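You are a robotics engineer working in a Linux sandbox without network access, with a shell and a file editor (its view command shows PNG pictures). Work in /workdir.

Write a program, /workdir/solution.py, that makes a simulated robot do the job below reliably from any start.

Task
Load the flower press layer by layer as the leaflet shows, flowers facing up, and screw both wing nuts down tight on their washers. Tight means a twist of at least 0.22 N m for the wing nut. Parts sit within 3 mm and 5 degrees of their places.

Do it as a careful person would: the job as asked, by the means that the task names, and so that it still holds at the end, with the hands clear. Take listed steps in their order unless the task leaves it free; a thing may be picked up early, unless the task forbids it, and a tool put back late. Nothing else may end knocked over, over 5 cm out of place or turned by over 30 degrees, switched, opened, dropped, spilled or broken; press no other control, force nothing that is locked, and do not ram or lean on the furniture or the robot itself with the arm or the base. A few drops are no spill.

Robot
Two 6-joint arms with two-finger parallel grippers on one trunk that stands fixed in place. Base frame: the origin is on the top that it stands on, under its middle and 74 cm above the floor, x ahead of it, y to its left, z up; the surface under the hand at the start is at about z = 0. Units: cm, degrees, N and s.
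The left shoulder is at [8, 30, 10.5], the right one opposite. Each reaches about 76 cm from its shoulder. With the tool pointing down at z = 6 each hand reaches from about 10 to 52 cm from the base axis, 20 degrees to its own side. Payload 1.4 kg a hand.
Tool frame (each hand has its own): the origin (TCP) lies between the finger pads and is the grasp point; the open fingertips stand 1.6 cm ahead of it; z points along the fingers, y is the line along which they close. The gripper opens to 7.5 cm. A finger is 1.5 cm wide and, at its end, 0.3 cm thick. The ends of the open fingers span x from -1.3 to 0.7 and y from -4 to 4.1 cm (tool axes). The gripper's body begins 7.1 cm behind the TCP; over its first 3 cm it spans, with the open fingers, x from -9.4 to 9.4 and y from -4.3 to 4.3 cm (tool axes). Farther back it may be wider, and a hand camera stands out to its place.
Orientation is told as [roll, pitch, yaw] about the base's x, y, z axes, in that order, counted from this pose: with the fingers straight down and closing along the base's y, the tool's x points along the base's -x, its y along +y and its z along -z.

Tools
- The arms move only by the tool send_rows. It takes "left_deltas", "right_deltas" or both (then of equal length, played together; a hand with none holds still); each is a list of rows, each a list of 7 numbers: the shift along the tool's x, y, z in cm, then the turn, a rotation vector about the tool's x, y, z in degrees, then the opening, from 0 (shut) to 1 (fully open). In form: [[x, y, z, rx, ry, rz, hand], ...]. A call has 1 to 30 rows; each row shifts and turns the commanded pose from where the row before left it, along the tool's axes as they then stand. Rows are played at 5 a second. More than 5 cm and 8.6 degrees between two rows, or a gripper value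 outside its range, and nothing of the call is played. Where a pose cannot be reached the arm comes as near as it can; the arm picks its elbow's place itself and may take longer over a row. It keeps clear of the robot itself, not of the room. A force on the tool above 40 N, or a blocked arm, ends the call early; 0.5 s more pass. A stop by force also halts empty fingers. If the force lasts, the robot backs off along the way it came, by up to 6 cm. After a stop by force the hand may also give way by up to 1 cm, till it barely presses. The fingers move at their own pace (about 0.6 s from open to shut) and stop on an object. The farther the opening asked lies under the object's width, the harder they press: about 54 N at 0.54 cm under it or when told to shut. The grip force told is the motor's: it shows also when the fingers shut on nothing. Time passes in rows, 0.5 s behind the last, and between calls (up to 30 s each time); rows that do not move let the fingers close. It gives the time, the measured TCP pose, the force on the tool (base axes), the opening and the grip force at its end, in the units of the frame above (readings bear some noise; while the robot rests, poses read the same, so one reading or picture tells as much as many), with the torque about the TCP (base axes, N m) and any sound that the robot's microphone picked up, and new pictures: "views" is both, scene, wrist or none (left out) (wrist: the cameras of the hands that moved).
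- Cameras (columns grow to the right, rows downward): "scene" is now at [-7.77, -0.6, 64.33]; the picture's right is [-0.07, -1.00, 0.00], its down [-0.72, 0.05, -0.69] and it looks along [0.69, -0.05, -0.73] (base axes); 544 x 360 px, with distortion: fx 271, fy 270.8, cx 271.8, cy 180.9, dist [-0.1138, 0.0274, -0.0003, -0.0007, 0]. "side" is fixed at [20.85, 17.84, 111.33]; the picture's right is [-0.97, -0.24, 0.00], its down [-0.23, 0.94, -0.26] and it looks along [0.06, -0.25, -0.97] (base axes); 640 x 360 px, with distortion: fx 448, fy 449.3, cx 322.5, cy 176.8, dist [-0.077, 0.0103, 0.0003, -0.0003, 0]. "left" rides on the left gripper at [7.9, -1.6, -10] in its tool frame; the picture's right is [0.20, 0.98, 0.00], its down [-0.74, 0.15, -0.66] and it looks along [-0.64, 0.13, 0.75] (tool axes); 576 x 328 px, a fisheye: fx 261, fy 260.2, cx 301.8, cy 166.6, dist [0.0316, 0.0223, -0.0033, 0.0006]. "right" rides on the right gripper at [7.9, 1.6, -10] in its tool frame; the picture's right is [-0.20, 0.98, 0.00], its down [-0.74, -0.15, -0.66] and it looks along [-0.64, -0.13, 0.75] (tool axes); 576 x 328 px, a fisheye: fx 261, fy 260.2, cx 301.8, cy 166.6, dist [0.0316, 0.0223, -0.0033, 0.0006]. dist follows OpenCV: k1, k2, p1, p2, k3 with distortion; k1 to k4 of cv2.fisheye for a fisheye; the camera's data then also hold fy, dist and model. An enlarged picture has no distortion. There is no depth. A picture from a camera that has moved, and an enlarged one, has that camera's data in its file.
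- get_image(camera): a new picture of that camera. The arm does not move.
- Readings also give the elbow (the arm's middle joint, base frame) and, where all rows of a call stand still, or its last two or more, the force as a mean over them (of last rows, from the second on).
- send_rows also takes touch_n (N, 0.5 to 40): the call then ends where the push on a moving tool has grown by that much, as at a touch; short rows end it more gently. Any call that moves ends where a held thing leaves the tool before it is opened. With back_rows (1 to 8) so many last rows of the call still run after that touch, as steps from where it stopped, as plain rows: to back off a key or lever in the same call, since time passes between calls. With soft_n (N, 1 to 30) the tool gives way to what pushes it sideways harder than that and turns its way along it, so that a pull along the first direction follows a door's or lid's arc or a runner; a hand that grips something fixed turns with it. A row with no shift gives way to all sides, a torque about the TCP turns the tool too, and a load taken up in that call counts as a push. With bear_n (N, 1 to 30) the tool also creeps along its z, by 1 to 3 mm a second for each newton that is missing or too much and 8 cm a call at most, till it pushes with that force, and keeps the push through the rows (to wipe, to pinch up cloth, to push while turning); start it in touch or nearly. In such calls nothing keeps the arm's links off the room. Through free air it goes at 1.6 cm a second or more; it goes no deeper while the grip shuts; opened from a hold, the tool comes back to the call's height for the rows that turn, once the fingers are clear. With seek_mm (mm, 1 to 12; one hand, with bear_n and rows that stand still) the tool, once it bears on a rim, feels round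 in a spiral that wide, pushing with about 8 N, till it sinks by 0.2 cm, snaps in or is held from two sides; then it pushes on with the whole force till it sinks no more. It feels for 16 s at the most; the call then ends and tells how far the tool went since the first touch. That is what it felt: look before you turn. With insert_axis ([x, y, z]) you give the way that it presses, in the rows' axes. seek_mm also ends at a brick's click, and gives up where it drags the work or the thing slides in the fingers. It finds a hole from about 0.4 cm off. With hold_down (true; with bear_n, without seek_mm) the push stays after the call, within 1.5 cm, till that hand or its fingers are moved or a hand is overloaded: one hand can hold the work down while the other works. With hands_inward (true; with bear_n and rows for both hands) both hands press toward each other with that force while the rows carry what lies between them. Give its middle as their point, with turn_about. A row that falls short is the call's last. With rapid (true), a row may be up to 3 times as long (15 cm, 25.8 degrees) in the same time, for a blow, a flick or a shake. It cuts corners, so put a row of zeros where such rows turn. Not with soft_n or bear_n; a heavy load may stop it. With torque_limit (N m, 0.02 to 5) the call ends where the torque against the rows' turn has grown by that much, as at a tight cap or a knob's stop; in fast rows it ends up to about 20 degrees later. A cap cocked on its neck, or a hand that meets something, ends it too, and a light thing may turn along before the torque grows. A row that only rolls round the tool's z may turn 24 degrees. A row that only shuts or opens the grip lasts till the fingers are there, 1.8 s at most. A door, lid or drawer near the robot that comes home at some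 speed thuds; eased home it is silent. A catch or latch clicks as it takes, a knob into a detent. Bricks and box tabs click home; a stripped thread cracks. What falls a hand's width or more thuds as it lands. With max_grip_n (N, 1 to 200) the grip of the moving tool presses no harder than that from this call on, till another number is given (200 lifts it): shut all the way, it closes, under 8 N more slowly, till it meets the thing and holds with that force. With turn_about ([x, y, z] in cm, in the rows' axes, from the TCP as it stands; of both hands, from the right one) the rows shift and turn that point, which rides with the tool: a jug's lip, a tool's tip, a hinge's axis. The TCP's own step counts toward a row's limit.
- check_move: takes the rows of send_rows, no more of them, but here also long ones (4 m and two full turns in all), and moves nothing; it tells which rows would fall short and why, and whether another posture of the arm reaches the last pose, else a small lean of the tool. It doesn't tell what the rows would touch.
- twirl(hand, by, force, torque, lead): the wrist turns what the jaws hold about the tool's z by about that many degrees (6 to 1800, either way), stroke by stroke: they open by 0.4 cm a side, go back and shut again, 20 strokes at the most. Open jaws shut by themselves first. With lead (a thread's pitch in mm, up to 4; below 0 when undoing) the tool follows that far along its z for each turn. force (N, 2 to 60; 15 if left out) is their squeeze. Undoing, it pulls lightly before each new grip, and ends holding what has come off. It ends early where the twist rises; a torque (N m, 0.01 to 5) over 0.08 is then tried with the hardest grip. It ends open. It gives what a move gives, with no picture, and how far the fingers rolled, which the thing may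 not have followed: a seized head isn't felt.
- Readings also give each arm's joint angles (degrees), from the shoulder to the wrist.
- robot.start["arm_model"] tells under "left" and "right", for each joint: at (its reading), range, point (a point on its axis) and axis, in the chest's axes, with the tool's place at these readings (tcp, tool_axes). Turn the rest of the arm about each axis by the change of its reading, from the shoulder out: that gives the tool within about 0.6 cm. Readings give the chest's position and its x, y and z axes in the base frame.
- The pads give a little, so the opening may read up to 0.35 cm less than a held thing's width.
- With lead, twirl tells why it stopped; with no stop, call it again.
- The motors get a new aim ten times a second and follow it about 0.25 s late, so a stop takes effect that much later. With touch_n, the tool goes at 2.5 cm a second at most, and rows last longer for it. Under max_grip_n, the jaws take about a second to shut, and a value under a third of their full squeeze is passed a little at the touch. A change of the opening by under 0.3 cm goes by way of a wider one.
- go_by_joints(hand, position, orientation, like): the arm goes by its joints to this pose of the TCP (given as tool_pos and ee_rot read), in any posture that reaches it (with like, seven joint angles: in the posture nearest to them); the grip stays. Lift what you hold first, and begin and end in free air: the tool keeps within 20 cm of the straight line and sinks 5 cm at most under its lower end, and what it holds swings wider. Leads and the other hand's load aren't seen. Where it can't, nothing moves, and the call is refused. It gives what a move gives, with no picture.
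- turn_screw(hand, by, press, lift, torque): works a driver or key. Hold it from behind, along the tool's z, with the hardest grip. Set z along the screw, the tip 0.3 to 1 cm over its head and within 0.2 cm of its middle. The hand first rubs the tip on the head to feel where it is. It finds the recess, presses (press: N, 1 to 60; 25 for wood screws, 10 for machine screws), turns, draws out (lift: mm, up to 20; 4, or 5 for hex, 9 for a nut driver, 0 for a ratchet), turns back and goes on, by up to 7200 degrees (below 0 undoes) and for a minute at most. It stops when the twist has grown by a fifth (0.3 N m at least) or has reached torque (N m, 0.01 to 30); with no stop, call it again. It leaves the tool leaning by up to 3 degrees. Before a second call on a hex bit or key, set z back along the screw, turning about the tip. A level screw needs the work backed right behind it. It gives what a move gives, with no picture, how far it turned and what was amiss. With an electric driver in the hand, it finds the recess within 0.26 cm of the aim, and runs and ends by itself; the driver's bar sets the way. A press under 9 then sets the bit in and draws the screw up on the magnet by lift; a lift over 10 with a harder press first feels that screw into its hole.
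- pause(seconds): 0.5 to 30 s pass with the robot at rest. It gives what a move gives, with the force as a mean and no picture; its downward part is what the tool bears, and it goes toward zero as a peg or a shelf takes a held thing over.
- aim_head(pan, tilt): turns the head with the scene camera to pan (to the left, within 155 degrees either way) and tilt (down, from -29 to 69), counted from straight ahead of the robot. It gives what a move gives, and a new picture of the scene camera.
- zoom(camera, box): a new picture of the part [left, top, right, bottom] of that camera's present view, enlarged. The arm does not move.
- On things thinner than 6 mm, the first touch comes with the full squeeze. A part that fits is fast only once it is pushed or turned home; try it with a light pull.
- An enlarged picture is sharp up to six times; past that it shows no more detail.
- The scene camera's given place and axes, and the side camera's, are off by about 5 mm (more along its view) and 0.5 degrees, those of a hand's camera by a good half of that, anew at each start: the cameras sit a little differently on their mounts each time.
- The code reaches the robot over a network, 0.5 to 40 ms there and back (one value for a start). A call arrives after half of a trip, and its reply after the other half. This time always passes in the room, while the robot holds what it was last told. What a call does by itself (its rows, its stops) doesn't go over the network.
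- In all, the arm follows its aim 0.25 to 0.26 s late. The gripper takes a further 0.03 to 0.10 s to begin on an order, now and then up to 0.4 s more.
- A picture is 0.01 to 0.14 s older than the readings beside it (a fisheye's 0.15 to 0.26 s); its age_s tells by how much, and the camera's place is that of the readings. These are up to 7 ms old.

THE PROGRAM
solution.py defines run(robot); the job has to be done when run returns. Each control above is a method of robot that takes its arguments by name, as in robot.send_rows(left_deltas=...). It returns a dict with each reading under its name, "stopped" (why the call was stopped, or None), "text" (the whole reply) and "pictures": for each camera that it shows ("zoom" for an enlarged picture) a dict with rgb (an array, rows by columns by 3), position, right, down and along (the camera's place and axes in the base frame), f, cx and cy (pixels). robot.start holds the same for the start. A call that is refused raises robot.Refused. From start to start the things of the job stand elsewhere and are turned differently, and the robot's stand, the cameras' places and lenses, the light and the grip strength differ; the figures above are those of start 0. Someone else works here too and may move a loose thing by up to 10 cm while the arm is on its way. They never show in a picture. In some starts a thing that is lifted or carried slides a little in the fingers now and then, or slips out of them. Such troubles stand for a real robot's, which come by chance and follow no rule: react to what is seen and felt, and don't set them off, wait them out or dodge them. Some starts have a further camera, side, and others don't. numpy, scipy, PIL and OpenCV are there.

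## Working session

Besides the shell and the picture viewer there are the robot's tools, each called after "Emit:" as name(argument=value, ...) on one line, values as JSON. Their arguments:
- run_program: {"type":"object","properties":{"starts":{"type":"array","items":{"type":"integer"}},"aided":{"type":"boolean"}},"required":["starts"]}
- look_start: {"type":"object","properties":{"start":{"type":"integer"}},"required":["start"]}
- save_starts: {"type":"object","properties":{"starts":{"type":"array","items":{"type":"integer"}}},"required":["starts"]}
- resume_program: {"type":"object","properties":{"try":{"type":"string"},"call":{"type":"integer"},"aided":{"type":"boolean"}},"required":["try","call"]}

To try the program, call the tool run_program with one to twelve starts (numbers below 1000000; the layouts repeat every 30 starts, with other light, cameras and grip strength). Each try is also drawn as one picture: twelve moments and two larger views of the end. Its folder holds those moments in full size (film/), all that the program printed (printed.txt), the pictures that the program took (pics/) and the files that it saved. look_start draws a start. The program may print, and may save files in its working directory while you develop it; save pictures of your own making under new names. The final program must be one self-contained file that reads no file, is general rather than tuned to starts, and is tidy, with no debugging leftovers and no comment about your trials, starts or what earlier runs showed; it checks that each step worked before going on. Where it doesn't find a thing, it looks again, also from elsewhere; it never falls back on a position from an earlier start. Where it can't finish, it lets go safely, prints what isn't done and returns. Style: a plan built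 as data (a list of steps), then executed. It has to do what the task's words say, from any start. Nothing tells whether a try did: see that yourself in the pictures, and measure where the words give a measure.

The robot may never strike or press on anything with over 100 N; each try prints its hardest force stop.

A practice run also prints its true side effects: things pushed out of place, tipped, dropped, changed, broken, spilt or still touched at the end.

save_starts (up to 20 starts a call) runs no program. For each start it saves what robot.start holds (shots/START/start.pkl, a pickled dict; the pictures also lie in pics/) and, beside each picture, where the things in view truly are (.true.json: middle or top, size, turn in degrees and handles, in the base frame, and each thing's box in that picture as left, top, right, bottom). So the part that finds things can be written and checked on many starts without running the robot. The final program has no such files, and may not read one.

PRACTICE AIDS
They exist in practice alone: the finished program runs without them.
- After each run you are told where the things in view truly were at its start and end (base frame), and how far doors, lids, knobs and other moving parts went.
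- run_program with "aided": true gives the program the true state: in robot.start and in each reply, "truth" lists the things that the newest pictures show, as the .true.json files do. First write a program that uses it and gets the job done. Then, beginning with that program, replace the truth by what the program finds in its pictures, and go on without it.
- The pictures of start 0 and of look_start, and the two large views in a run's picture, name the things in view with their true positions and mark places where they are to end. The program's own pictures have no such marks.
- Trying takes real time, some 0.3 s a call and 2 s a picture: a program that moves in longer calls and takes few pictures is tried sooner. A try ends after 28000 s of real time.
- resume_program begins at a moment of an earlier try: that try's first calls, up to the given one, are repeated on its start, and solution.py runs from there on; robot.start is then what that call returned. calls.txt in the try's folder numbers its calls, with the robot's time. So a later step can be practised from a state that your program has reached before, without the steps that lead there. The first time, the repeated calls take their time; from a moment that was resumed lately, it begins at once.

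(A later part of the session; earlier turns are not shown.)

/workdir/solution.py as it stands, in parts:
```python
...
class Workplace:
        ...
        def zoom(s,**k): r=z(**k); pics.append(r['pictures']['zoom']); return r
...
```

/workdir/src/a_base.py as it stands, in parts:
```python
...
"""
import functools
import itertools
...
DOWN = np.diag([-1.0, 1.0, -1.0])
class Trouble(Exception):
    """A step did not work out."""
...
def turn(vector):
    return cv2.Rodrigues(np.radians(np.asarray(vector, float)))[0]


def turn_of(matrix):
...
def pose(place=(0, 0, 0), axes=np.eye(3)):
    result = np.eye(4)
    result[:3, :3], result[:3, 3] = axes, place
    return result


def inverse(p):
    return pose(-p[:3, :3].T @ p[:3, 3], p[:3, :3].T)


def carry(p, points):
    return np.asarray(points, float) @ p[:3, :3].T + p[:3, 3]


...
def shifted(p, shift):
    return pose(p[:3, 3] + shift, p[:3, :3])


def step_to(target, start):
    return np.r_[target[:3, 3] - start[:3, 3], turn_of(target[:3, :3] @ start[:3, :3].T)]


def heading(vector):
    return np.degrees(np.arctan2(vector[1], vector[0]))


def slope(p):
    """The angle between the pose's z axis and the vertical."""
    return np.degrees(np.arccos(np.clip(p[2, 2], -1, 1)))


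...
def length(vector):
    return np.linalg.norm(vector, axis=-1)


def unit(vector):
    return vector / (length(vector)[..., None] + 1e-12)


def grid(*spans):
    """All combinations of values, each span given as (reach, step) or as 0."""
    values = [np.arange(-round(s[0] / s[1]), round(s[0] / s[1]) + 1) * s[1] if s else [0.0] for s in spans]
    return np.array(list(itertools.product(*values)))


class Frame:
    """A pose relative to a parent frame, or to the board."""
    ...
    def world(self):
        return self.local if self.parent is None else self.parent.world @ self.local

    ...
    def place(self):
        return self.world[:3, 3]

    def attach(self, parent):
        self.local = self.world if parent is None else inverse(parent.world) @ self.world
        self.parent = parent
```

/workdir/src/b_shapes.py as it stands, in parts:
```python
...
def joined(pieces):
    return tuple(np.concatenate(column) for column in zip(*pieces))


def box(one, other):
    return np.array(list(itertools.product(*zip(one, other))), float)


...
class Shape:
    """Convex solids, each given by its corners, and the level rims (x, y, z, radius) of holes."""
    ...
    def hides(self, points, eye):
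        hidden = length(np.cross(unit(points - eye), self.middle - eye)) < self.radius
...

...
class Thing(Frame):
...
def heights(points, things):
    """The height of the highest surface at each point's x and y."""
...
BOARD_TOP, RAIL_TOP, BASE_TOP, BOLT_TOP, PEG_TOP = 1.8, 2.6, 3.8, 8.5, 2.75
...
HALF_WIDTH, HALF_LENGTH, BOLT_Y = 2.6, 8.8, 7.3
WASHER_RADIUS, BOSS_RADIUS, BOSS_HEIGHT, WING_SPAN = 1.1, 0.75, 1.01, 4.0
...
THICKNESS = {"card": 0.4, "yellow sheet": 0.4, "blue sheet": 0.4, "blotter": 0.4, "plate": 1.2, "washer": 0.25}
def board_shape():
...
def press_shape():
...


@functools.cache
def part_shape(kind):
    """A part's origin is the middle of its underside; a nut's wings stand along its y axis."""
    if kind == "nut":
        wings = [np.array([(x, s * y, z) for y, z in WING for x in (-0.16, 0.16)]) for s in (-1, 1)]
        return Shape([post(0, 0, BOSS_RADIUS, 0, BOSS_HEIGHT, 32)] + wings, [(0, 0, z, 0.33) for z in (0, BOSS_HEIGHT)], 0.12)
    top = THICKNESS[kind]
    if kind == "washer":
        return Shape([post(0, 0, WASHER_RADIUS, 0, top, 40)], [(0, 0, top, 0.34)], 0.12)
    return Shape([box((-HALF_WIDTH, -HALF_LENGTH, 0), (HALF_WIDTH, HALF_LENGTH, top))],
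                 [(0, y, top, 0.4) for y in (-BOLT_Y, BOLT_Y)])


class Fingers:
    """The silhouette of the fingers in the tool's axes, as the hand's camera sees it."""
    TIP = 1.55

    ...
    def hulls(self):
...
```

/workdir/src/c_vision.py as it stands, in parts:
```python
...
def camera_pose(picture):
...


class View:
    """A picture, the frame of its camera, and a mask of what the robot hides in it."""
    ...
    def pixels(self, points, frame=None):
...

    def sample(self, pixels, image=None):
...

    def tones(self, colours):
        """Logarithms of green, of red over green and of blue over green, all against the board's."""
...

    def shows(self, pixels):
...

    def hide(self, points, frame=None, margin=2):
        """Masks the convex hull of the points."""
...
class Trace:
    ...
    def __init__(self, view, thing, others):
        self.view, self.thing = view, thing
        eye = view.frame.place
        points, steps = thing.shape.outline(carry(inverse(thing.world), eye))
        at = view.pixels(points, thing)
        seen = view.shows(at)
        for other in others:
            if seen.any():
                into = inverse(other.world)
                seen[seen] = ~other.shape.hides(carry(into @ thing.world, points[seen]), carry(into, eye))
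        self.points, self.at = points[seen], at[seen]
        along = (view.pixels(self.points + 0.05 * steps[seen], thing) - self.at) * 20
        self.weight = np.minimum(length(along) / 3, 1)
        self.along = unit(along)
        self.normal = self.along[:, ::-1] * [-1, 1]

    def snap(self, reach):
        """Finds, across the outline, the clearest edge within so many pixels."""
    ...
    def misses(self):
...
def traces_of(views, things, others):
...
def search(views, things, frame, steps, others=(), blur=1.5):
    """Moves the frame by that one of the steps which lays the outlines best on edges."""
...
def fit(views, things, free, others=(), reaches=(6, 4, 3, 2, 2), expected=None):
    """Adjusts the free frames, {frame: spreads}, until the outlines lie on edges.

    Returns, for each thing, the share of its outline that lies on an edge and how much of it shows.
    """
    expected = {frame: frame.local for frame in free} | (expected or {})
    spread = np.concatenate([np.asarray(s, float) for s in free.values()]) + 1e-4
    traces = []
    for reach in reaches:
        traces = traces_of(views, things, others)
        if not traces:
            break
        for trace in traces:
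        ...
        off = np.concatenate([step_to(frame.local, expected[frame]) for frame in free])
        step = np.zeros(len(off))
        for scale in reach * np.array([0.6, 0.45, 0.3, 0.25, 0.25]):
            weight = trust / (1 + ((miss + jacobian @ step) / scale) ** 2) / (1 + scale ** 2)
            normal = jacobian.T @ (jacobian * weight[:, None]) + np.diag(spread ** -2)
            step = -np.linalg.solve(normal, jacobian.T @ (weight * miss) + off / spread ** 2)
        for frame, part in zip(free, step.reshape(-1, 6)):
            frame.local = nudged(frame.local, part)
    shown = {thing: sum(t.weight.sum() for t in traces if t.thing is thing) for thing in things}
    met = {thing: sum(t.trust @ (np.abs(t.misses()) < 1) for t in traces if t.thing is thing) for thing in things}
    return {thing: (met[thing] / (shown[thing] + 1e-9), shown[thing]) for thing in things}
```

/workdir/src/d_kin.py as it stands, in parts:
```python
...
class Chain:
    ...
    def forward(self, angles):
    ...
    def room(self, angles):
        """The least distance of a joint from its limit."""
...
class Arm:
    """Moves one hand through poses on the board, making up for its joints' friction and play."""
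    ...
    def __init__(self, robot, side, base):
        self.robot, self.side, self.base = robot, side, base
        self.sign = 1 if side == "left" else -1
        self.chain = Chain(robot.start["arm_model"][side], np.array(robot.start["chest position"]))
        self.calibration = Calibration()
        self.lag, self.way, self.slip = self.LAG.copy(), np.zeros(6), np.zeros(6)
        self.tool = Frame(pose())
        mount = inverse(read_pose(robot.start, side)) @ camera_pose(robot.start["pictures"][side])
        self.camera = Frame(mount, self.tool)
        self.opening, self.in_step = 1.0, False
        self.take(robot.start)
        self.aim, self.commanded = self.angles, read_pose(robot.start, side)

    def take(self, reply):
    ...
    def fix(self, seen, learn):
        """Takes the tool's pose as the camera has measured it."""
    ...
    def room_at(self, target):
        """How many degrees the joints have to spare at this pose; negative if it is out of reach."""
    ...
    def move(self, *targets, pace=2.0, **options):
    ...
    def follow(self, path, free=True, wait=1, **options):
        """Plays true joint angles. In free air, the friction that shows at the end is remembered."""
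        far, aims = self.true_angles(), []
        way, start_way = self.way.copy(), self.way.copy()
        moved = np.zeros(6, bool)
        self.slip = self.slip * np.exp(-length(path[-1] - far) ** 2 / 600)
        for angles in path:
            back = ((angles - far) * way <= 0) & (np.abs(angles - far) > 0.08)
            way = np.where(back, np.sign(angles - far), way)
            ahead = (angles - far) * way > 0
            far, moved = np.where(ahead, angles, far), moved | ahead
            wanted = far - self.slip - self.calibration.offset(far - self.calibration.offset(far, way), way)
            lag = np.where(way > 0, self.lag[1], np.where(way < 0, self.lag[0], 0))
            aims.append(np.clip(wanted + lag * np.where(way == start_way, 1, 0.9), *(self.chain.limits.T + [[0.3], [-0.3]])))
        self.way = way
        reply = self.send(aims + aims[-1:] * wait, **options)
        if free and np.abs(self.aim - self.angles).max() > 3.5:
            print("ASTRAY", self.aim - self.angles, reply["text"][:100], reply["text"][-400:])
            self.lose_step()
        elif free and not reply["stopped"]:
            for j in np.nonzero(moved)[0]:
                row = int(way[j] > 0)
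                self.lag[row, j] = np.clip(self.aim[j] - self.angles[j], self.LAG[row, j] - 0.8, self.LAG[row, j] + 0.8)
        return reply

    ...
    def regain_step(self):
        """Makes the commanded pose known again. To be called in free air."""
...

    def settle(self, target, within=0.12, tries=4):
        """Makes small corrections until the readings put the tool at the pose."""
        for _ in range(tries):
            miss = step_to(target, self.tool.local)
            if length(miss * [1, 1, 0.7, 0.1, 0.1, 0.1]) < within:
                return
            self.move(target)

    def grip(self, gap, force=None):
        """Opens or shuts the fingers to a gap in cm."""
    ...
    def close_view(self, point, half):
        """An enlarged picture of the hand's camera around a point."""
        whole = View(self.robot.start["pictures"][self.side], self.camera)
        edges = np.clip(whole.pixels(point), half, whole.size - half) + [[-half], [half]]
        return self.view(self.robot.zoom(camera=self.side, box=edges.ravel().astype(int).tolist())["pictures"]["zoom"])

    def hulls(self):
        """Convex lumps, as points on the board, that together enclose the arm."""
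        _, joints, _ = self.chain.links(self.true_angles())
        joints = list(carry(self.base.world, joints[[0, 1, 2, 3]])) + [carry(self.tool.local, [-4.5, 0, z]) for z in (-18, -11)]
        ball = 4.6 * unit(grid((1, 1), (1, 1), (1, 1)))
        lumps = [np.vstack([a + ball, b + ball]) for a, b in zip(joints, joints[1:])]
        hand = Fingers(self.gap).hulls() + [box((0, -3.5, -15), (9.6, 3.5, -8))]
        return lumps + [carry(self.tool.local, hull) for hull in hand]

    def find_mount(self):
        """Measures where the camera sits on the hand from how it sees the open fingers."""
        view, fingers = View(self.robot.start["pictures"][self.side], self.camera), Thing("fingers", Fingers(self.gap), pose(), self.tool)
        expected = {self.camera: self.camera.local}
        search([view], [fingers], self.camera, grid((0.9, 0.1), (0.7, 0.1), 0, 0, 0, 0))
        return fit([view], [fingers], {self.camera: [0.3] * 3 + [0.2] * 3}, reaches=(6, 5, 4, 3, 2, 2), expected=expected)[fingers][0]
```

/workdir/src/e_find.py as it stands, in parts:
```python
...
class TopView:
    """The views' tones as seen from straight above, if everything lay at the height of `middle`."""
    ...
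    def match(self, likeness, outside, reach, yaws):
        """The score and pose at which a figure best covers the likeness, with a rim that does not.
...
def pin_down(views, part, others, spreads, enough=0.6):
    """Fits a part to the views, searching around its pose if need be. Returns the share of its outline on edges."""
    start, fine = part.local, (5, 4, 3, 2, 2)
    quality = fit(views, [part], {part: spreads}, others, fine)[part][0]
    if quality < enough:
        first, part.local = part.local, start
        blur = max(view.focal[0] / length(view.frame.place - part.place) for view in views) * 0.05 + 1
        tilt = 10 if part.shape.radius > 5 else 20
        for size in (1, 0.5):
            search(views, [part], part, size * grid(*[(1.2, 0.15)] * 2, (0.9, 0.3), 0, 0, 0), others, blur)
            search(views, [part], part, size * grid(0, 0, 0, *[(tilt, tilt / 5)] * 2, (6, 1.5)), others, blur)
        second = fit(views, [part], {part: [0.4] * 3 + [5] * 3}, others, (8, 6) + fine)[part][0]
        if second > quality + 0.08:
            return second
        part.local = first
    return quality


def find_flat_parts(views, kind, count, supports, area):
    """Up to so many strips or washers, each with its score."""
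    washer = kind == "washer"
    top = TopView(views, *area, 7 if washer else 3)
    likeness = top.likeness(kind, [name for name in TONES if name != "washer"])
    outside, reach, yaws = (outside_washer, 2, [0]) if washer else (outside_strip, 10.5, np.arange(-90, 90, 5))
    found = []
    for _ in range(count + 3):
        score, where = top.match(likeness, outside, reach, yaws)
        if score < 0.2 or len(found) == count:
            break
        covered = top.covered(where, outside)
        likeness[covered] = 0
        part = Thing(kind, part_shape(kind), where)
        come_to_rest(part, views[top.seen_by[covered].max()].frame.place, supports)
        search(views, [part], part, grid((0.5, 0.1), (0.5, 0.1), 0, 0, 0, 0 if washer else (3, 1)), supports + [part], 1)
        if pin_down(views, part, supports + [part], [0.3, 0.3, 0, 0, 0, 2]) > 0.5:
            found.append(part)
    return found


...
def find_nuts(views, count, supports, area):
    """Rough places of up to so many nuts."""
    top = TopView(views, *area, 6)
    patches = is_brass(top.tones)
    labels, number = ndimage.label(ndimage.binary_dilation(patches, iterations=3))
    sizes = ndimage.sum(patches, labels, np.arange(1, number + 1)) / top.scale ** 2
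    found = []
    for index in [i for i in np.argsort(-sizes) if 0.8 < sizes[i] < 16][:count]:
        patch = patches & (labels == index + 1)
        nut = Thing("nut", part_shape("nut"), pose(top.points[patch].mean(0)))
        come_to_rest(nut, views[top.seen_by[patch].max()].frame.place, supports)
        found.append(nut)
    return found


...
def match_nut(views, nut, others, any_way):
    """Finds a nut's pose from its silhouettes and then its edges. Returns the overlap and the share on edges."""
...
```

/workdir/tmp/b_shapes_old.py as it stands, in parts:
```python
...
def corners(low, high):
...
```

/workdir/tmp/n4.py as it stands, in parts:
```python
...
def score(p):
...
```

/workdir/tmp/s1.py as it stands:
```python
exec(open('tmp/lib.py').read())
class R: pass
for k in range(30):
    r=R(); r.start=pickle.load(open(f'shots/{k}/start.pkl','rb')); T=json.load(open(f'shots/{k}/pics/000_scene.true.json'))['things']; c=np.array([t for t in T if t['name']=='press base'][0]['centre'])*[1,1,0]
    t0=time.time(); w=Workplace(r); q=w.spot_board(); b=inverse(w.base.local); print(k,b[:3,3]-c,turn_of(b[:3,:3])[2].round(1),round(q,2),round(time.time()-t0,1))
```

```bash
cd /workdir && cat runs/010_start15/calls.txt; python - <<'E'
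s=open('src/c_vision.py').read()
old=s[s.index("    shown = {thing: sum(t.weight"):]
new='''    return {thing: agreement([trace for trace in traces if trace.thing is thing]) for thing in things}


def agreement(traces):
    """The share of an outline that lies on edges, lengthwise or crosswise if that is less, and how much of it shows."""
    if not traces:
        return 0.0, 0.0
    met, shown, lengthwise = joined([(t.trust * (np.abs(t.misses()) < 1.2), t.weight, t.lengthwise) for t in traces])
    shares = [met[group].sum() / shown[group].sum() for group in (lengthwise, ~lengthwise) if shown[group].sum() > 12]
    return min(shares, default=0.0), shown.sum()
'''
s=s.replace(old,new)
s=s.replace("        self.points, self.at = points[seen], at[seen]\n","        self.points, self.at = points[seen], at[seen]\n        self.lengthwise = np.abs(unit(steps[seen])[:, 1]) > 0.9\n")
s=s.replace("    Returns, for each thing, the share of its outline that lies on an edge and how much of it shows.\n","    Returns each thing's agreement with the views.\n")
open('src/c_vision.py','w').write(s)

s=open('src/d_kin.py').read()
s=s.replace("        self.camera = Frame(mount, self.tool)\n","        self.camera = Frame(mount, self.tool)\n        self.first_view = View(robot.start[\"pictures\"][side], self.camera)\n")
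s=s.replace('''        whole = View(self.robot.start["pictures"][self.side], self.camera)
        edges = np.clip(whole.pixels(point), half, whole.size - half)''','''        edges = np.clip(self.first_view.pixels(point), half, self.first_view.size - half)''')
s=s.replace('''View(self.robot.start["pictures"][self.side], self.camera), Thing("fingers"''','''self.first_view, Thing("fingers"''')
s=s.replace('''            print("ASTRAY", self.aim - self.angles, reply["text"][:100], reply["text"][-400:])\n''','')
s=s.replace('''        hand = Fingers(self.gap).hulls() + [box((0, -3.5, -15), (9.6, 3.5, -8))]
        return lumps + [carry(self.tool.local, hull) for hull in hand]''','''        return lumps + [carry(self.tool.local, hull) for hull in hand_shape(round(self.gap, 1)).solids]''')
s=s.replace('''    def settle(self''','''    def may_go(self, targets):
        """Asks the robot whether its own body is in the way through the poses."""
        try:
            path = self.path(targets, 6)
        except Trouble:
            return False
        path = [path[round(i)] for i in np.linspace(0, len(path) - 1, min(len(path), 30))]
        poses = [self.commanded] + [self.chain.forward(a - self.calibration.offset(a, 0)) for a in path]
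        rows = [[*map(float, step[:3, 3]), *map(float, turn_of(step[:3, :3])), self.opening]
                for step in (inverse(a) @ b for a, b in zip(poses, poses[1:]))]
        return "would meet" not in self.robot.check_move(**{self.side + "_deltas": rows})["text"]

    def settle(self''')
open('src/d_kin.py','w').write(s)

s=open('src/b_shapes.py').read()
s+='''

@functools.cache
def hand_shape(gap):
    return Shape(Fingers(gap).hulls() + [box((0, -3.5, -15), (9.6, 3.5, -8))])


def gap_between(one, other):
    """About how far two things are from touching."""
    into = inverse(other.world) @ one.world
    least = 3.0
    for points, shape in ((carry(into, one.shape.points), other.shape), (carry(inverse(into), other.shape.points), one.shape)):
        points = points[np.all((points > shape.corners.min(0) - least) & (points < shape.corners.max(0) + least), 1)]
        least = min(least, shape.clearance(points).min(initial=least))
    return least
'''
open('src/b_shapes.py','w').write(s)

s=open('src/e_find.py').read()
s=s.replace("if 0.8 < sizes[i] < 16","if 0.3 < sizes[i] < 16")
old=s[s.index("        tilt = 10 if"):s.index("        second = fit(")]
new='''        strip = part.shape.radius > 5
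        shifts = grid((0.6, 0.15), (1.8, 0.15), (0.9, 0.15), 0, 0, 0) if strip else grid(*[(0.8, 0.1)] * 3, 0, 0, 0)
        turns = grid(0, 0, 0, (14, 1), (8, 2), (4, 1)) if strip else grid(0, 0, 0, (24, 4), (24, 4), 0)
        for size in (1, 0.5):
            for steps in (shifts, turns):
                search(views, [part], part, size * steps @ np.kron(np.eye(2), part.local[:3, :3].T), others, blur)
'''
s=s.replace(old,new).replace("Up to so many strips or washers, each with its score.","Up to so many strips or washers.")
open('src/e_find.py','w').write(s)
E
cat > src/f_place.py <<'E'

# ---------------------------------------------------------------- the workplace as it is seen

TRAVEL_Z = 13.0
SEARCH_AREA = (np.array([-8, 0, 3.0]), (24, 48))


def hand_pose(place, yaw, lean=0.0):
    """Fingers down; a lean above zero tips the hand toward its camera's side."""
    return pose(place, turn(Z * yaw) @ turn(Y * -lean) @ DOWN)


def at_height(p, z):
    return shifted(p, Z * (z - p[2, 3]))


def overall(agreements):
    shares, amounts = np.array(list(agreements.values())).T
    return shares @ amounts / (amounts.sum() + 1e-9), amounts.sum()


class Workplace:
    """Keeps track of the board, the press, the parts and the hands."""

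    def __init__(self, robot):
        self.robot = robot
        self.base = Frame(pose([-35, 0, 0]))
        self.head = Frame(pose(), self.base)
        self.board, self.press = Thing("board", board_shape(), pose()), Thing("press", press_shape(), pose())
        self.backdrop = Thing("backdrop", Shape([np.vstack([box((15, -60, 0), (40, 60, 6.5)), box((30, -60, 0), (40, 60, 28))])], (), 2), pose())
        self.arms = [Arm(robot, side, self.base) for side in ("left", "right")]
        self.loose, self.fitted, self.board_colours = [], [], {}
        self.take_head_picture(robot.start["pictures"]["scene"])

    @property
    def things(self):
        return [self.board, self.press] + self.loose + self.fitted

    def held_by(self, arm):
        return next((part for part in self.loose if part.parent is arm.tool), None)

    def clearance(self, thing, ignored=()):
        """How far a thing keeps from the table and from all other things."""
        gaps = [gap_between(thing, other) for other in self.things + [self.backdrop] if other not in ignored]
        return min(gaps + [carry(thing.world, thing.shape.corners)[:, 2].min()])

    def hand_clearance(self, tool, gap, part=None):
        return self.clearance(Thing("hand", hand_shape(round(gap, 1)), tool), [part])

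    # ---- pictures

    def balanced(self, view):
        """Gives the view the colour that the bare board has in its camera."""
        points = grid((16, 1), (37, 1), 0) + [-3, 0, BOARD_TOP + 0.05]
        points = points[view.shows(view.pixels(points))]
        for thing in self.things:
            into = inverse(thing.world)
            points = points[~thing.shape.hides(carry(into, points), carry(into, view.frame.place))]
        if len(points) > 100:
            self.board_colours[view.frame] = np.median(view.sample(view.pixels(points)), 0)
        view.board_colour = self.board_colours.get(view.frame, view.board_colour)
        return view

    def take_head_picture(self, picture):
        self.head.local = camera_pose(picture)
        self.head_whole = self.masked(picture)

    def masked(self, picture):
        view = View(picture, self.head)
        for arm in self.arms:
            for hull in arm.hulls():
                view.hide(hull, margin=max(1, int(view.focal[0] / 400)))
        return view

    def head_view(self, points):
        """An enlarged picture of the head's camera that holds the points."""
        size, at = self.head_whole.size, self.head_whole.pixels(points)
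        half = size / 2 * np.clip((np.ptp(at, axis=0) / size).max() * 1.08, 1 / 6, 1)
        edges = np.clip((at.min(0) + at.max(0)) / 2, half, size - half) + [-half, half]
        picture = self.robot.zoom(camera="scene", box=edges.round().astype(int).ravel().tolist())["pictures"]["zoom"]
        return self.balanced(self.masked(picture))

    # ---- the board and the cameras

    def spot_board(self):
        """Finds the board in the head's whole picture. Returns how well it and the press show there."""
        view, trial = self.head_whole, Frame(pose())
        view.frame = Frame(self.head.local)
        top = TopView([view], [35, 0, BOARD_TOP], (35, 70), 1.5)
        warmth = top.tones[..., 1] - top.tones[..., 2]
        wood = np.clip((warmth - np.percentile(warmth[top.seen_by == 0], 20)) / 0.1 - 1, -1, 1) * (top.seen_by == 0)
        trial.local = at_height(top.match(wood, outside_board, 48, np.arange(-20, 21, 2))[1], 0)
        things = [Thing(t.kind, t.shape, pose(), trial) for t in (self.board, self.press)]
        search([view], things, trial, grid((3, 0.5), (4, 1), 0, 0, 0, (3, 1)), things, 1.2)
        search([view], things[1:], trial, grid((0.9, 0.3), (7, 0.3), 0, 0, 0, 0), things, 1.0)
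        search([view], things, trial, grid((0.9, 0.3), (0.6, 0.3), 0, 0, 0, (4, 0.5)), things, 1.0)
        quality = fit([view], things, {trial: [2, 2, 0, 0, 0, 2]}, things, (3, 2, 2))[things[1]][0]
        view.frame, self.base.local = self.head, inverse(trial.local)
        for arm in self.arms:
            arm.take(arm.reply)
        return quality

    def aim_head(self, point):
        ray = carry(inverse(self.base.local), point) - self.head.local[:3, 3]
        tilt = np.degrees(np.arctan2(-ray[2], length(ray[:2])))
        self.take_head_picture(self.robot.aim_head(pan=float(heading(ray)), tilt=float(min(tilt, 68)))["pictures"]["scene"])

    def overview(self):
        """Two enlarged pictures of the board and the table in front of it."""
        return [self.head_view(box((-29, -3 * s, 0), (14, 43 * s, 3))) for s in (1, -1)]

    def locate_head(self, views):
        """Measures the head's place from the board. Returns how well the press shows."""
        things = [self.board, self.press]
        search(views, things, self.head, grid((1, 0.25), (1, 0.25), (1.5, 0.5), 0, 0, 0), things, 2)
        return fit(views, things, {self.head: [1, 1, 1, 0.7, 0.7, 0.7], self.press: [0.05, 0.05, 0, 0, 0, 0.3]}, things,
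                   (5, 4, 3, 2, 2, 2), {self.press: pose()})[self.press][0]

    def landmarks(self, arm):
        return [t for t in self.things if t.parent is not arm.tool and t.kind != "nut"]

    def locate_hand(self, arm):
        """Measures where the hand is from a picture of its camera, which it returns."""
        view, marks, others, expected = arm.view(), self.landmarks(arm), self.things, arm.tool.local
        practised = len(arm.calibration.angles) > 0
        quality, amount = 0, 0
        if practised:
            quality, amount = overall(fit([view], marks, {arm.tool: [0.4] * 3 + [1] * 3}, others, (10, 7, 5, 3, 2, 2)))
        if quality < 0.55:
            first, arm.tool.local = arm.tool.local, expected
            view.frame = Frame(arm.camera.world)
            for size in (0.5, 0.3) if practised else (1, 1, 0.5):
                search([view], marks, view.frame, size * grid(0, 0, 0, (7.2, 1.2), (7.2, 1.2), (8.4, 1.2)), others, 3)
                search([view], marks, view.frame, size * grid((2, 0.5), (2, 0.5), (1.5, 0.5), 0, 0, 0), others, 2.5)
            arm.tool.local, view.frame = view.frame.local @ inverse(arm.camera.local), arm.camera
            second = overall(fit([view], marks, {arm.tool: [1] * 3 + [2] * 3}, others, (12, 9, 7, 5, 3, 2, 2)))
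            if second[0] > quality + 0.05:
                quality, amount = second
            else:
                arm.tool.local = first
        if quality > (0.45 if practised else 0.55):
            arm.fix(arm.tool.local, amount > 300 and quality > 0.55)
        else:
            arm.tool.local = expected
        return self.balanced(view)

    # ---- the parts

    def find_parts(self, views, wanted):
        """Adds the parts that the views show, until there are so many of each kind."""
        for kind in sorted(set(wanted), key=lambda name: (name == "nut", name == "washer", name)):
            count = wanted.count(kind) - sum(part.kind == kind for part in self.loose)
            if count <= 0:
                continue
            masks = [view.mask.copy() for view in views]
            covered = [t for t in self.things if t.kind == kind or (t.kind == "yellow sheet" and kind == "nut" and t in self.loose)]
            for view, thing in itertools.product(views, covered):
                view.hide(thing.shape.corners, thing)
            if kind != "nut":
                self.loose += find_flat_parts(views, kind, count, self.things, SEARCH_AREA)
            for nut in find_nuts(views, count + 3, self.things, SEARCH_AREA) if kind == "nut" else []:
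                if count > 0 and self.confirm_nut(nut, views):
                    self.loose.append(nut)
                    count -= 1
            for view, mask in zip(views, masks):
                view.mask, view.maps = mask, {}

    def confirm_nut(self, nut, views):
        arm = next((arm for arm in self.arms if arm.camera is views[0].frame), None)
        view = arm.close_view(nut.middle, 60) if arm else self.head_view(nut.middle + box([-3] * 3, [3] * 3))
        overlap, quality = match_nut([self.balanced(view)], nut, self.things + [nut], True)
        ray = nut.middle - view.frame.place
        points = carry(nut.world, nut.shape.points)
        drops = np.arange(-4, 4, 0.05)
        afloat = [(points[:, 2] - drop - heights(points + ray * drop / -ray[2], self.things)).min() > 0 for drop in drops]
        nut.local = shifted(nut.local, ray * drops[np.argmin(afloat)] / -ray[2])
        return overlap > 0.45 and quality > 0.5

    def follow_part(self, views, part):
        """Fits a part that should be near its known pose. Returns whether it is there."""
        if part.kind == "nut":
            close = [view for view in views if view.model is None]
            overlap, quality = match_nut(close, part, self.things, False)
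            if quality < 0.65 or overlap < 0.6:
                overlap, quality = match_nut(close, part, self.things, True)
            return overlap > 0.45 and quality > 0.5
        spreads = [0.3, 0.3, 0.1, 0.5, 0.5, 2] if part.parent is None else [0.2] * 3 + [2] * 3
        return pin_down(views, part, self.things, spreads) > 0.45

    def look_at(self, arm, part, with_head=False):
        """Measures the hand and a part, and with the head also the press. Returns whether the part is where it was."""
        views = [self.locate_hand(arm)]
        small = part.shape.radius < 5
        if small:
            views.append(self.balanced(arm.close_view(part.middle, 60)))
        if with_head:
            views.append(self.head_view(part.middle + box(*np.outer([-1, 1], [3, 3, 3] if small else [4, 10, 3]))))
        before = part.local
        if not self.follow_part(views, part):
            part.local = before
            return False
        if with_head:
            free = {arm.tool: [0.1] * 3 + [0.3] * 3, part: [0.2] * 3 + [2] * 3, self.press: [0.04, 0.04, 0, 0, 0, 0.2]}
            fit(views, list({*self.landmarks(arm), part}), free, self.things, (3, 2, 2))
            arm.fix(arm.tool.local, False)
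        return True
E
cat > src/g_job.py <<'E'

# ---------------------------------------------------------------- the job

Step = collections.namedtuple("Step", "action kind seat")
Grasp = collections.namedtuple("Grasp", "arm tool gap")
WIDTH = {"washer": 2 * WASHER_RADIUS, "nut": WING_SPAN}
SQUEEZE = {"washer": 15, "nut": 30}


def make_plan():
    """The leaflet's steps; a seat is the middle of the part's underside on the press."""
    plan, z = [], BASE_TOP
    for kind in ("card", "yellow sheet", "blotter", "card", "blue sheet", "blotter", "plate"):
        plan.append(Step("lay", kind, (0, 0, z)))
        z += THICKNESS[kind]
    plan += [Step("lay", "washer", (0, y, z)) for y in (BOLT_Y, -BOLT_Y)]
    z += THICKNESS["washer"]
    plan += [Step(action, "nut", (0, y, z)) for action in ("screw_on", "tighten") for y in (BOLT_Y, -BOLT_Y)]
    return plan


def width_of(part):
    return WIDTH.get(part.kind, 2 * HALF_WIDTH)


def holes_of(part):
    return carry(part.world, [[0, 0, 0]] if part.kind in WIDTH else [[0, -BOLT_Y, 0], [0, BOLT_Y, 0]])


class Job(Workplace):
    """Carries out the steps of a plan."""

    def __init__(self, robot, plan):
        super().__init__(robot)
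        self.wanted = [step.kind for step in plan if step.action != "tighten"]

    # ---- getting about

    def route(self, arm, target):
        here = arm.tool.local
        step = step_to(target, here)
        if length(step[:2]) < 2.5 and length(step[3:]) < 12:
            return [target]
        return [at_height(here, max(TRAVEL_Z, here[2, 3])), at_height(target, max(TRAVEL_Z, target[2, 3])), target]

    def travel(self, arm, target):
        if not arm.in_step:
            if arm.tool.place[2] < TRAVEL_Z - 1:
                arm.move(at_height(arm.tool.local, TRAVEL_Z))
            arm.regain_step()
        for other in self.arms:
            if other is not arm and length(other.tool.place - self.parking(other)[:3, 3]) > 3 and target[1, 3] * arm.sign < 34:
                self.park(other)
        arm.move(*self.route(arm, target), pace=2.5)
        self.check_hold(arm)
        if not arm.in_step:
            raise Trouble(f"the {arm.side} arm did not get through")

    def parking(self, arm):
        """A pose out at the arm's own side, clear of the head's view of the board."""
        x, y, _ = carry(self.base.local, [35, 30 * arm.sign, 0])
        return hand_pose([min(x, -2), arm.sign * max(arm.sign * y, 36), TRAVEL_Z], 0)

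    def park(self, arm):
        if length(arm.tool.place - self.parking(arm)[:3, 3]) > 1.5:
            self.travel(arm, self.parking(arm))

    def check_hold(self, arm):
        part = self.held_by(arm)
        if part and abs(arm.gap - width_of(part)) > 0.7:
            self.loose.remove(part)
            raise Trouble(f"the {part.kind} is no longer in the hand")

    def go(self, arm, target, within=0.1):
        self.travel(arm, target)
        arm.settle(target, within)
        self.check_hold(arm)

    # ---- getting ready

    def prepare(self):
        self.spot_board()
        for arm in self.arms:
            arm.find_mount()
        for aside in (0, 12, -12):
            for arm in self.arms:
                self.park(arm)
            self.aim_head([-6, aside, BOARD_TOP])
            self.spot_board()
            views = self.overview()
            if self.locate_head(views) > 0.6:
                self.find_parts([self.balanced(view) for view in views], self.wanted)
                return
        raise Trouble("the press was not found")

    def calibrate(self, arm):
        """Lets a hand that has not worked yet see where it truly is."""
        for x, y, lean in ((-4, 18, 20), (-7, 14, 10), (-2, 24, 25), (-8, 20, 0)):
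            if len(arm.calibration.angles) == 0:
                self.travel(arm, hand_pose([x, y * arm.sign, TRAVEL_Z], -90 * arm.sign, lean))
                self.locate_hand(arm)
        if len(arm.calibration.angles) == 0:
            raise Trouble(f"the {arm.side} hand's camera does not recognise the board")

    def survey(self, kind):
        """Looks for the loose parts anew with the head and, while none of this kind shows, with the hands."""
        for arm in self.arms:
            self.park(arm)
        self.loose = []
        self.find_parts(self.overview(), self.wanted)
        for (x, y), arm in itertools.product(((-14, 8), (-14, 26), (2, 26), (2, 8), (-22, 14)), self.arms):
            target = hand_pose([x, y * arm.sign, TRAVEL_Z + 2], -70 * arm.sign, -10)
            if not any(part.kind == kind for part in self.loose) and arm.room_at(target) > -10:
                self.calibrate(arm)
                self.travel(arm, target)
                self.find_parts([self.locate_hand(arm)], self.wanted)

    def choose(self, step):
        if not any(part.kind == step.kind for part in self.loose):
            self.survey(step.kind)
        parts = [part for part in self.loose if part.kind == step.kind]
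        if not parts:
            raise Trouble(f"no {step.kind} was found")
        return min(parts, key=lambda part: length(part.place - step.seat) - 5 * part.place[2])

    # ---- picking up

    def seat_of(self, step, part_axes):
        """The seat's pose, turned about the bolt no more than need be."""
        yaw = heading(part_axes[:, 0])
        return self.press.world @ pose(step.seat, turn(Z * (yaw if step.kind in WIDTH else 180 * round(yaw / 180))))

    def holds(self, part):
        """Ways to hold a flat part: the tool's pose on it, and how much worse than the best it is."""
        level = part.world @ pose((0, 0, THICKNESS[part.kind]), turn(X * 180)) if slope(part.world) > 90 else part.world
        if part.kind == "washer":
            level = pose(level[:3, 3], turn(np.degrees(np.cross(Z, level[:3, 2]))))
            ways = [(yaw, 0, 0, abs(abs(yaw) - 90) / 30) for yaw in range(-165, 180, 15)]
        else:
            ways = [(yaw, lean, np.sign(-yaw) * offset, abs(lean - 20) / 10 + abs(offset - 2.5) / 2)
                    for yaw in (-90, 90) for lean in (20, 10, 0) for offset in (2.5, 1, -1, 4)]
        deepest = {"washer": 0.35, "plate": 0.0}.get(part.kind, 0.55)
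        for (yaw, lean, offset, cost), depth in itertools.product(ways, (deepest, 0.2, -0.08)):
            tip = Fingers.TIP * np.cos(np.radians(lean)) + 0.7 * np.sin(np.radians(lean))
            yield level @ hand_pose([0, offset, tip - depth], yaw, lean), cost + 6 * abs(deepest - depth)

    def plan_grasp(self, part, step, arms):
        """The best hold that an arm can reach both here and at the press, and that leaves the fingers room."""
        options = []
        for (tool, cost), arm in itertools.product(self.holds(part), arms):
            in_hand = inverse(tool) @ part.world
            there = self.placing(arm, step, in_hand, BOLT_TOP + 1)
            facing = there[1, 0] * arm.sign
            cost += 0.02 * length(tool[:2, 3] - carry(self.base.local, [8, 30 * arm.sign, 0])[:2]) - 2 * facing
            options.append((cost, len(options), arm, tool, there))
        for cost, _, arm, tool, there in sorted(options):
            if min(arm.room_at(tool), arm.room_at(there)) > 2:
                for spare in (1.8, 0.8):
                    if self.hand_clearance(tool, width_of(part) + spare, part) > 0.05:
                        return Grasp(arm, tool, width_of(part) + spare)
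        raise Trouble(f"the {part.kind} cannot be taken where it lies")

    def placing(self, arm, step, in_hand, z, yaw=None):
        """The tool's pose that holds a part over its seat with the underside at a height."""
        if step.kind in WIDTH:
            axes = turn(Z * ((-arm.sign * 75 if yaw is None else yaw) - heading(in_hand[1, :3]) + 90))
        else:
            axes = turn(Z * (0 if in_hand[0, 1] * arm.sign > 0 else 180))
        return at_height(self.seat_of(step, axes), z) @ inverse(in_hand)

    def pick(self, part, plan):
        """Looks at a part from close by and takes it. plan(arms) gives the grasp for it as it then lies."""
        grasp = plan(self.arms)
        arm = grasp.arm
        self.calibrate(arm)
        arm.opening = min(1.0, grasp.gap / 7.5)
        for height in (3.5, 0.9):
            self.go(arm, shifted(grasp.tool, Z * height), 0.3 if height > 2 else 0.12)
            if not self.look_at(arm, part):
                self.loose.remove(part)
                raise Trouble(f"the {part.kind} is not where it was")
            grasp = plan([arm])
        arm.opening = min(1.0, grasp.gap / 7.5)
        arm.move(grasp.tool, pace=0.5, free=False)
        arm.settle(grasp.tool, 0.1, 2)
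        arm.grip(0, SQUEEZE.get(part.kind, 25))
        part.attach(arm.tool)
        part.local = shifted(part.local, -Y * carry(part.local, part.shape.middle)[1])
        self.check_hold(arm)
        return arm

    # ---- putting on the bolts

    def off_bolts(self, part):
        """How far the part's worse hole is from a bolt's axis, and how far above the bolt's top."""
        holes = carry(inverse(self.press.world), holes_of(part))
        return np.hypot(holes[:, 0], np.abs(holes[:, 1]) - BOLT_Y).max(), holes[:, 2].max() - BOLT_TOP

    def look_in_hand(self, arm, part):
        self.check_hold(arm)
        if not self.look_at(arm, part, True):
            raise Trouble(f"the {part.kind} cannot be made out in the hand")

    def line_up(self, arm, part, step, heights):
        for height in heights:
            self.go(arm, self.placing(arm, step, part.local, BOLT_TOP + height), 0.07 if height < 1 else 0.3)
            self.look_in_hand(arm, part)
            if height < 1 and self.off_bolts(part)[0] < (0.06 if part.kind in WIDTH else 0.1):
                return

    def thread(self, arm, part, step, depth):
        """Brings a part's holes down over the tops of the bolts."""
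        for _ in range(5):
            self.line_up(arm, part, step, (1.2, 0.3, 0.3, 0.3))
            arm.move(self.placing(arm, step, part.local, BOLT_TOP - depth), pace=0.2, free=False)
            self.look_in_hand(arm, part)
            aside, above = self.off_bolts(part)
            if aside < 0.25 and above < -0.35 * depth:
                return
            arm.move(shifted(arm.tool.local, Z * 1.5), pace=0.5)
        raise Trouble(f"the {part.kind} does not go over the bolt")

    def let_go(self, arm, part):
        part.attach(None)
        arm.grip(width_of(part) + 1.4)

    def lay(self, step):
        part = self.choose(step)
        arm = self.pick(part, lambda arms: self.plan_grasp(part, step, arms))
        tips = carry(inverse(part.local), Fingers(width_of(part)).hulls()[0])[:, 2].min()
        lowest = step.seat[2] + max(0, -tips) + 0.15
        self.thread(arm, part, step, min(1.0, BOLT_TOP - lowest))
        tips = carry(inverse(part.local), Fingers(width_of(part)).hulls()[0])[:, 2].min()
        arm.move(self.placing(arm, step, part.local, step.seat[2] + max(0, -tips) + 0.15), pace=0.4, free=False)
        self.let_go(arm, part)
        arm.move(at_height(arm.tool.local, BOLT_TOP + 3.5), pace=1)
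        part.local = self.seat_of(step, part.world[:3, :3])
        self.confirm_seated(arm, part, step)

    def confirm_seated(self, arm, part, step):
        seen = self.look_at(arm, part, True)
        off = carry(inverse(self.press.world), part.place) - step.seat
        if not seen or length(off[:2]) > 0.25 or abs(off[2]) > 0.2 or slope(part.world) > 3:
            raise Trouble(f"the {part.kind} does not lie in its place")
        self.loose.remove(part)
        self.wanted.remove(part.kind)
        self.fitted.append(part)
        part.local = at_height(pose(part.place, turn(Z * heading(part.world[:3, 0]))), step.seat[2])
        part.attach(self.press)
E
sed -i 's/^import functools/import collections\nimport functools/' src/a_base.py
cat > dev/hooks.py <<'E'

# ======== development only
import pickle,time,os,sys,traceback
np.set_printoptions(precision=2,suppress=True,linewidth=220)
class Rob:
    def __init__(s,r,n=0): s.r,s.n,s.start,s.Refused,s.truth=r,n,r.start,r.Refused,None
    def __getattr__(s,name):
        f=getattr(s.r,name)
        def call(**k):
            s.n+=1; o=f(**k)
            if o.get('truth'): s.truth=o['truth']
            if o.get('stopped'): say('STOPPED',name,o['stopped'])
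            for l in o['text'].split('\n'):
                if name!='check_move' and ('out of reach' in l or 'sound' in l or 'heard' in l): say('TEXT',l[:200])
            return o
        return call
ROB=None; NEW=[]; T0=time.time()
def say(*a): print(f'[{ROB.n}]',*[round(float(x),2) if isinstance(x,(float,np.floating)) else x for x in a],flush=True)
_vi=View.__init__
def _init(s,*a): _vi(s,*a); NEW.append(s)
View.__init__=_init
def _overlay(v,things):
    im=v.image.astype(np.uint8).copy(); cs,_=cv2.findContours(v.mask,cv2.RETR_LIST,cv2.CHAIN_APPROX_SIMPLE); cv2.drawContours(im,cs,-1,(0,255,255),1)
    for t in traces_of([v],things,things):
        t.snap(2); good=(np.abs(t.misses())<1.2)&(t.trust>0)
        for u,g in zip(t.at,good): cv2.circle(im,(int(u[0]*16),int(u[1]*16)),9,(0,200,0) if g else (255,0,0),-1,cv2.LINE_AA,4)
    return im
def dump(w,tag):
    ims=[_overlay(v,w.things) for v in NEW[-4:]]; NEW.clear()
    if ims:
        h=max(i.shape[0] for i in ims); cv2.imwrite(f'o{ROB.n:04d}_{tag}.jpg',np.hstack([np.pad(i,((0,h-i.shape[0]),(0,0),(0,0))) for i in ims])[...,::-1])
NM={'press card':'card','yellow flower sheet':'yellow sheet','blue flower sheet':'blue sheet','white blotter':'blotter','press plate':'plate','press washer':'washer','wing nut':'nut'}
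def terr(w,p):
    if not ROB.truth or getattr(w,'c',None) is None: return ''
    e=[p.middle+w.c-t['centre'] for t in ROB.truth if NM.get(t['name'])==p.kind]
    return min(e,key=length) if e else ''
def wrap(cls,name,after):
    f=getattr(cls,name)
    def g(s,*a,**k):
        pre=a[0].tool.local if a and isinstance(a[0],Arm) else None
        r=f(s,*a,**k); after(s,r,pre,*a); return r
    setattr(cls,name,g)
Q=[]
for _n in ('overall','pin_down','match_nut'):
    def _mk(f,n):
        def g(*a,**k): r=f(*a,**k); Q.append(n[0]+str(np.round(r,2))); return r
        return g
    globals()[_n]=_mk(globals()[_n],_n)
def qs(): s=' '.join(Q); Q.clear(); return s
def _look(s,r,pre,arm,part,*a):
    say('look',arm.side[0],part.kind,r,qs(),'tool',step_to(arm.tool.local,pre),'part',part.place,'tilt',slope(part.world),'bolt',np.array(s.off_bolts(part)) if a else '','err',terr(s,part),'press',step_to(s.press.local,pose())[[0,1,5]] if a else ''); dump(s,part.kind[:4])
wrap(Workplace,'look_at',_look)
wrap(Workplace,'find_parts',lambda s,r,pre,*a:(say('found',qs(),*[f'{p.kind[:4]}{p.place}{slope(p.world):.0f}' for p in s.loose]),dump(s,'find')))
wrap(Job,'calibrate',lambda s,r,pre,arm:Q and (say('calib',qs(),arm.calibration.errors[-1]),dump(s,'cal')))
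wrap(Arm,'grip',lambda s,r,pre,*a:say('grip',a,s.gap,s.reply[s.side+'_gripper_force']))
class _P(pickle.Pickler):
    def persistent_id(s,o):
        if isinstance(o,Rob): return 'rob'
        if isinstance(o,type) and globals().get(o.__name__) is o and o.__module__==Frame.__module__: return o.__name__
class _U(pickle.Unpickler):
    def persistent_load(s,i): return ROB if i=='rob' else globals()[i]
def save(job,i):
    for a in job.arms: a.first_view.maps={}; a.reply={k:v for k,v in a.reply.items() if k!='pictures'}
    job.head_whole.maps={}
    _P(open(f'cp{ROB.n}.pkl','wb')).dump((job,i)); say('CHECKPOINT',i,'t',time.time()-T0)
def load(robot,run,n):
    global ROB
    ROB=Rob(robot,n); return _U(open(f'/workdir/runs/{run}/cp{n}.pkl','rb')).load()
def begin(robot):
    global ROB
    ROB=Rob(robot); job=Job(ROB,make_plan()); T=robot.start.get('truth')
    job.c=np.array([t for t in T if t['name']=='press base'][0]['centre'])*[1,1,0] if T else None
    return job
E
cat > dev/e7.py <<'E'
def run(robot):
    job=begin(robot); job.prepare()
    for i,step in enumerate(make_plan()[:9]):
        save(job,i); getattr(job,step.action)(step)
    save(job,9)
E
cat src/*.py dev/hooks.py dev/e7.py > solution.py; python tmp/s1.py | awk '{printf "%s | ", $0} NR%3==0{print ""}'
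```

```text
1 1.8 s go_by_joints
2 4.0 s send_rows
3 4.8 s go_by_joints
4 5.9 s send_rows
5 7.1 s aim_head
6 8.1 s zoom
7 8.1 s zoom
0 [ 0.51 -0.64  0.  ] -0.1 0.91 0.5 | 1 [-0.23 -0.87 -0.  ] 0.5 0.94 0.5 | 2 [-0.19  0.52  0.  ] -0.3 0.97 0.5 | 
3 [-0.56 -0.11 -0.  ] -0.3 0.89 0.5 | 4 [-0.3  -0.51 -0.  ] 0.1 0.68 0.5 | 5 [ 0.67 -0.    0.  ] -0.2 0.92 0.5 | 
6 [-0.29  0.16  0.  ] -0.2 0.96 0.5 | 7 [0.46 0.45 0.  ] -0.2 0.64 0.5 | 8 [ 1.36 -0.36  0.  ] 0.1 0.88 0.5 | 
9 [ 0.43 -0.07 -0.  ] -0.0 0.96 0.5 | 10 [-0.85  0.64 -0.  ] 0.8 0.72 0.5 | 11 [ 0.2  -0.02 -0.  ] -0.5 0.96 0.5 | 
12 [-0.39 -0.61 -0.  ] 0.3 0.96 0.5 | 13 [-1.26  0.64 -0.  ] -0.4 0.72 0.5 | 14 [-1.01  0.8   0.  ] -0.1 0.94 0.5 | 
15 [0.76 0.52 0.  ] 0.1 0.89 0.5 | 16 [ 0.58 -0.07  0.  ] 0.2 0.85 0.5 | 17 [1.02 0.38 0.  ] -0.1 0.91 0.6 | 
18 [-0.66 -0.19 -0.  ] -0.2 0.86 0.5 | 19 [ 0.23 -0.6  -0.  ] -0.4 0.83 0.5 | 20 [-0.56 -0.19 -0.  ] -0.1 0.63 0.5 | 
21 [-0.07 -0.1   0.  ] 0.1 0.97 0.6 | 22 [-0.35 -0.2   0.  ] -0.2 0.94 0.5 | 23 [ 1.84 -0.25  0.  ] -0.5 0.81 0.5 | 
24 [ 0.19 -0.07  0.  ] -0.1 0.88 0.5 | 25 [ 0.07  0.63 -0.  ] 0.1 0.9 0.5 | 26 [ 0.16 -0.01 -0.  ] -0.7 0.93 0.5 | 
27 [-0.68  0.01 -0.  ] 1.0 0.81 0.6 | 28 [ 0.06 -0.29 -0.  ] -0.8 0.95 0.5 | 29 [-0.26 -0.23 -0.  ] 0.2 0.9 0.6 | 
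```

```bash
cd /workdir && python - <<'E'
s=open('src/g_job.py').read()
s=s.replace('''            facing = there[1, 0] * arm.sign
            cost += 0.02 * length(tool[:2, 3] - carry(self.base.local, [8, 30 * arm.sign, 0])[:2]) - 2 * facing
''','''            cost += 0.05 * length(tool[:2, 3] - carry(self.base.local, [8, 30 * arm.sign, 0])[:2])
            cost += length(step_to(there, tool)[3:]) / 30
''')
s=s.replace('''        level = part.world @ pose((0, 0, THICKNESS[part.kind]), turn(X * 180)) if slope(part.world) > 90 else part.world
''','''        level = part.world
''')
open('src/g_job.py','w').write(s)
E
cat src/*.py dev/hooks.py dev/e7.py > solution.py
```

```text
(no output)
```

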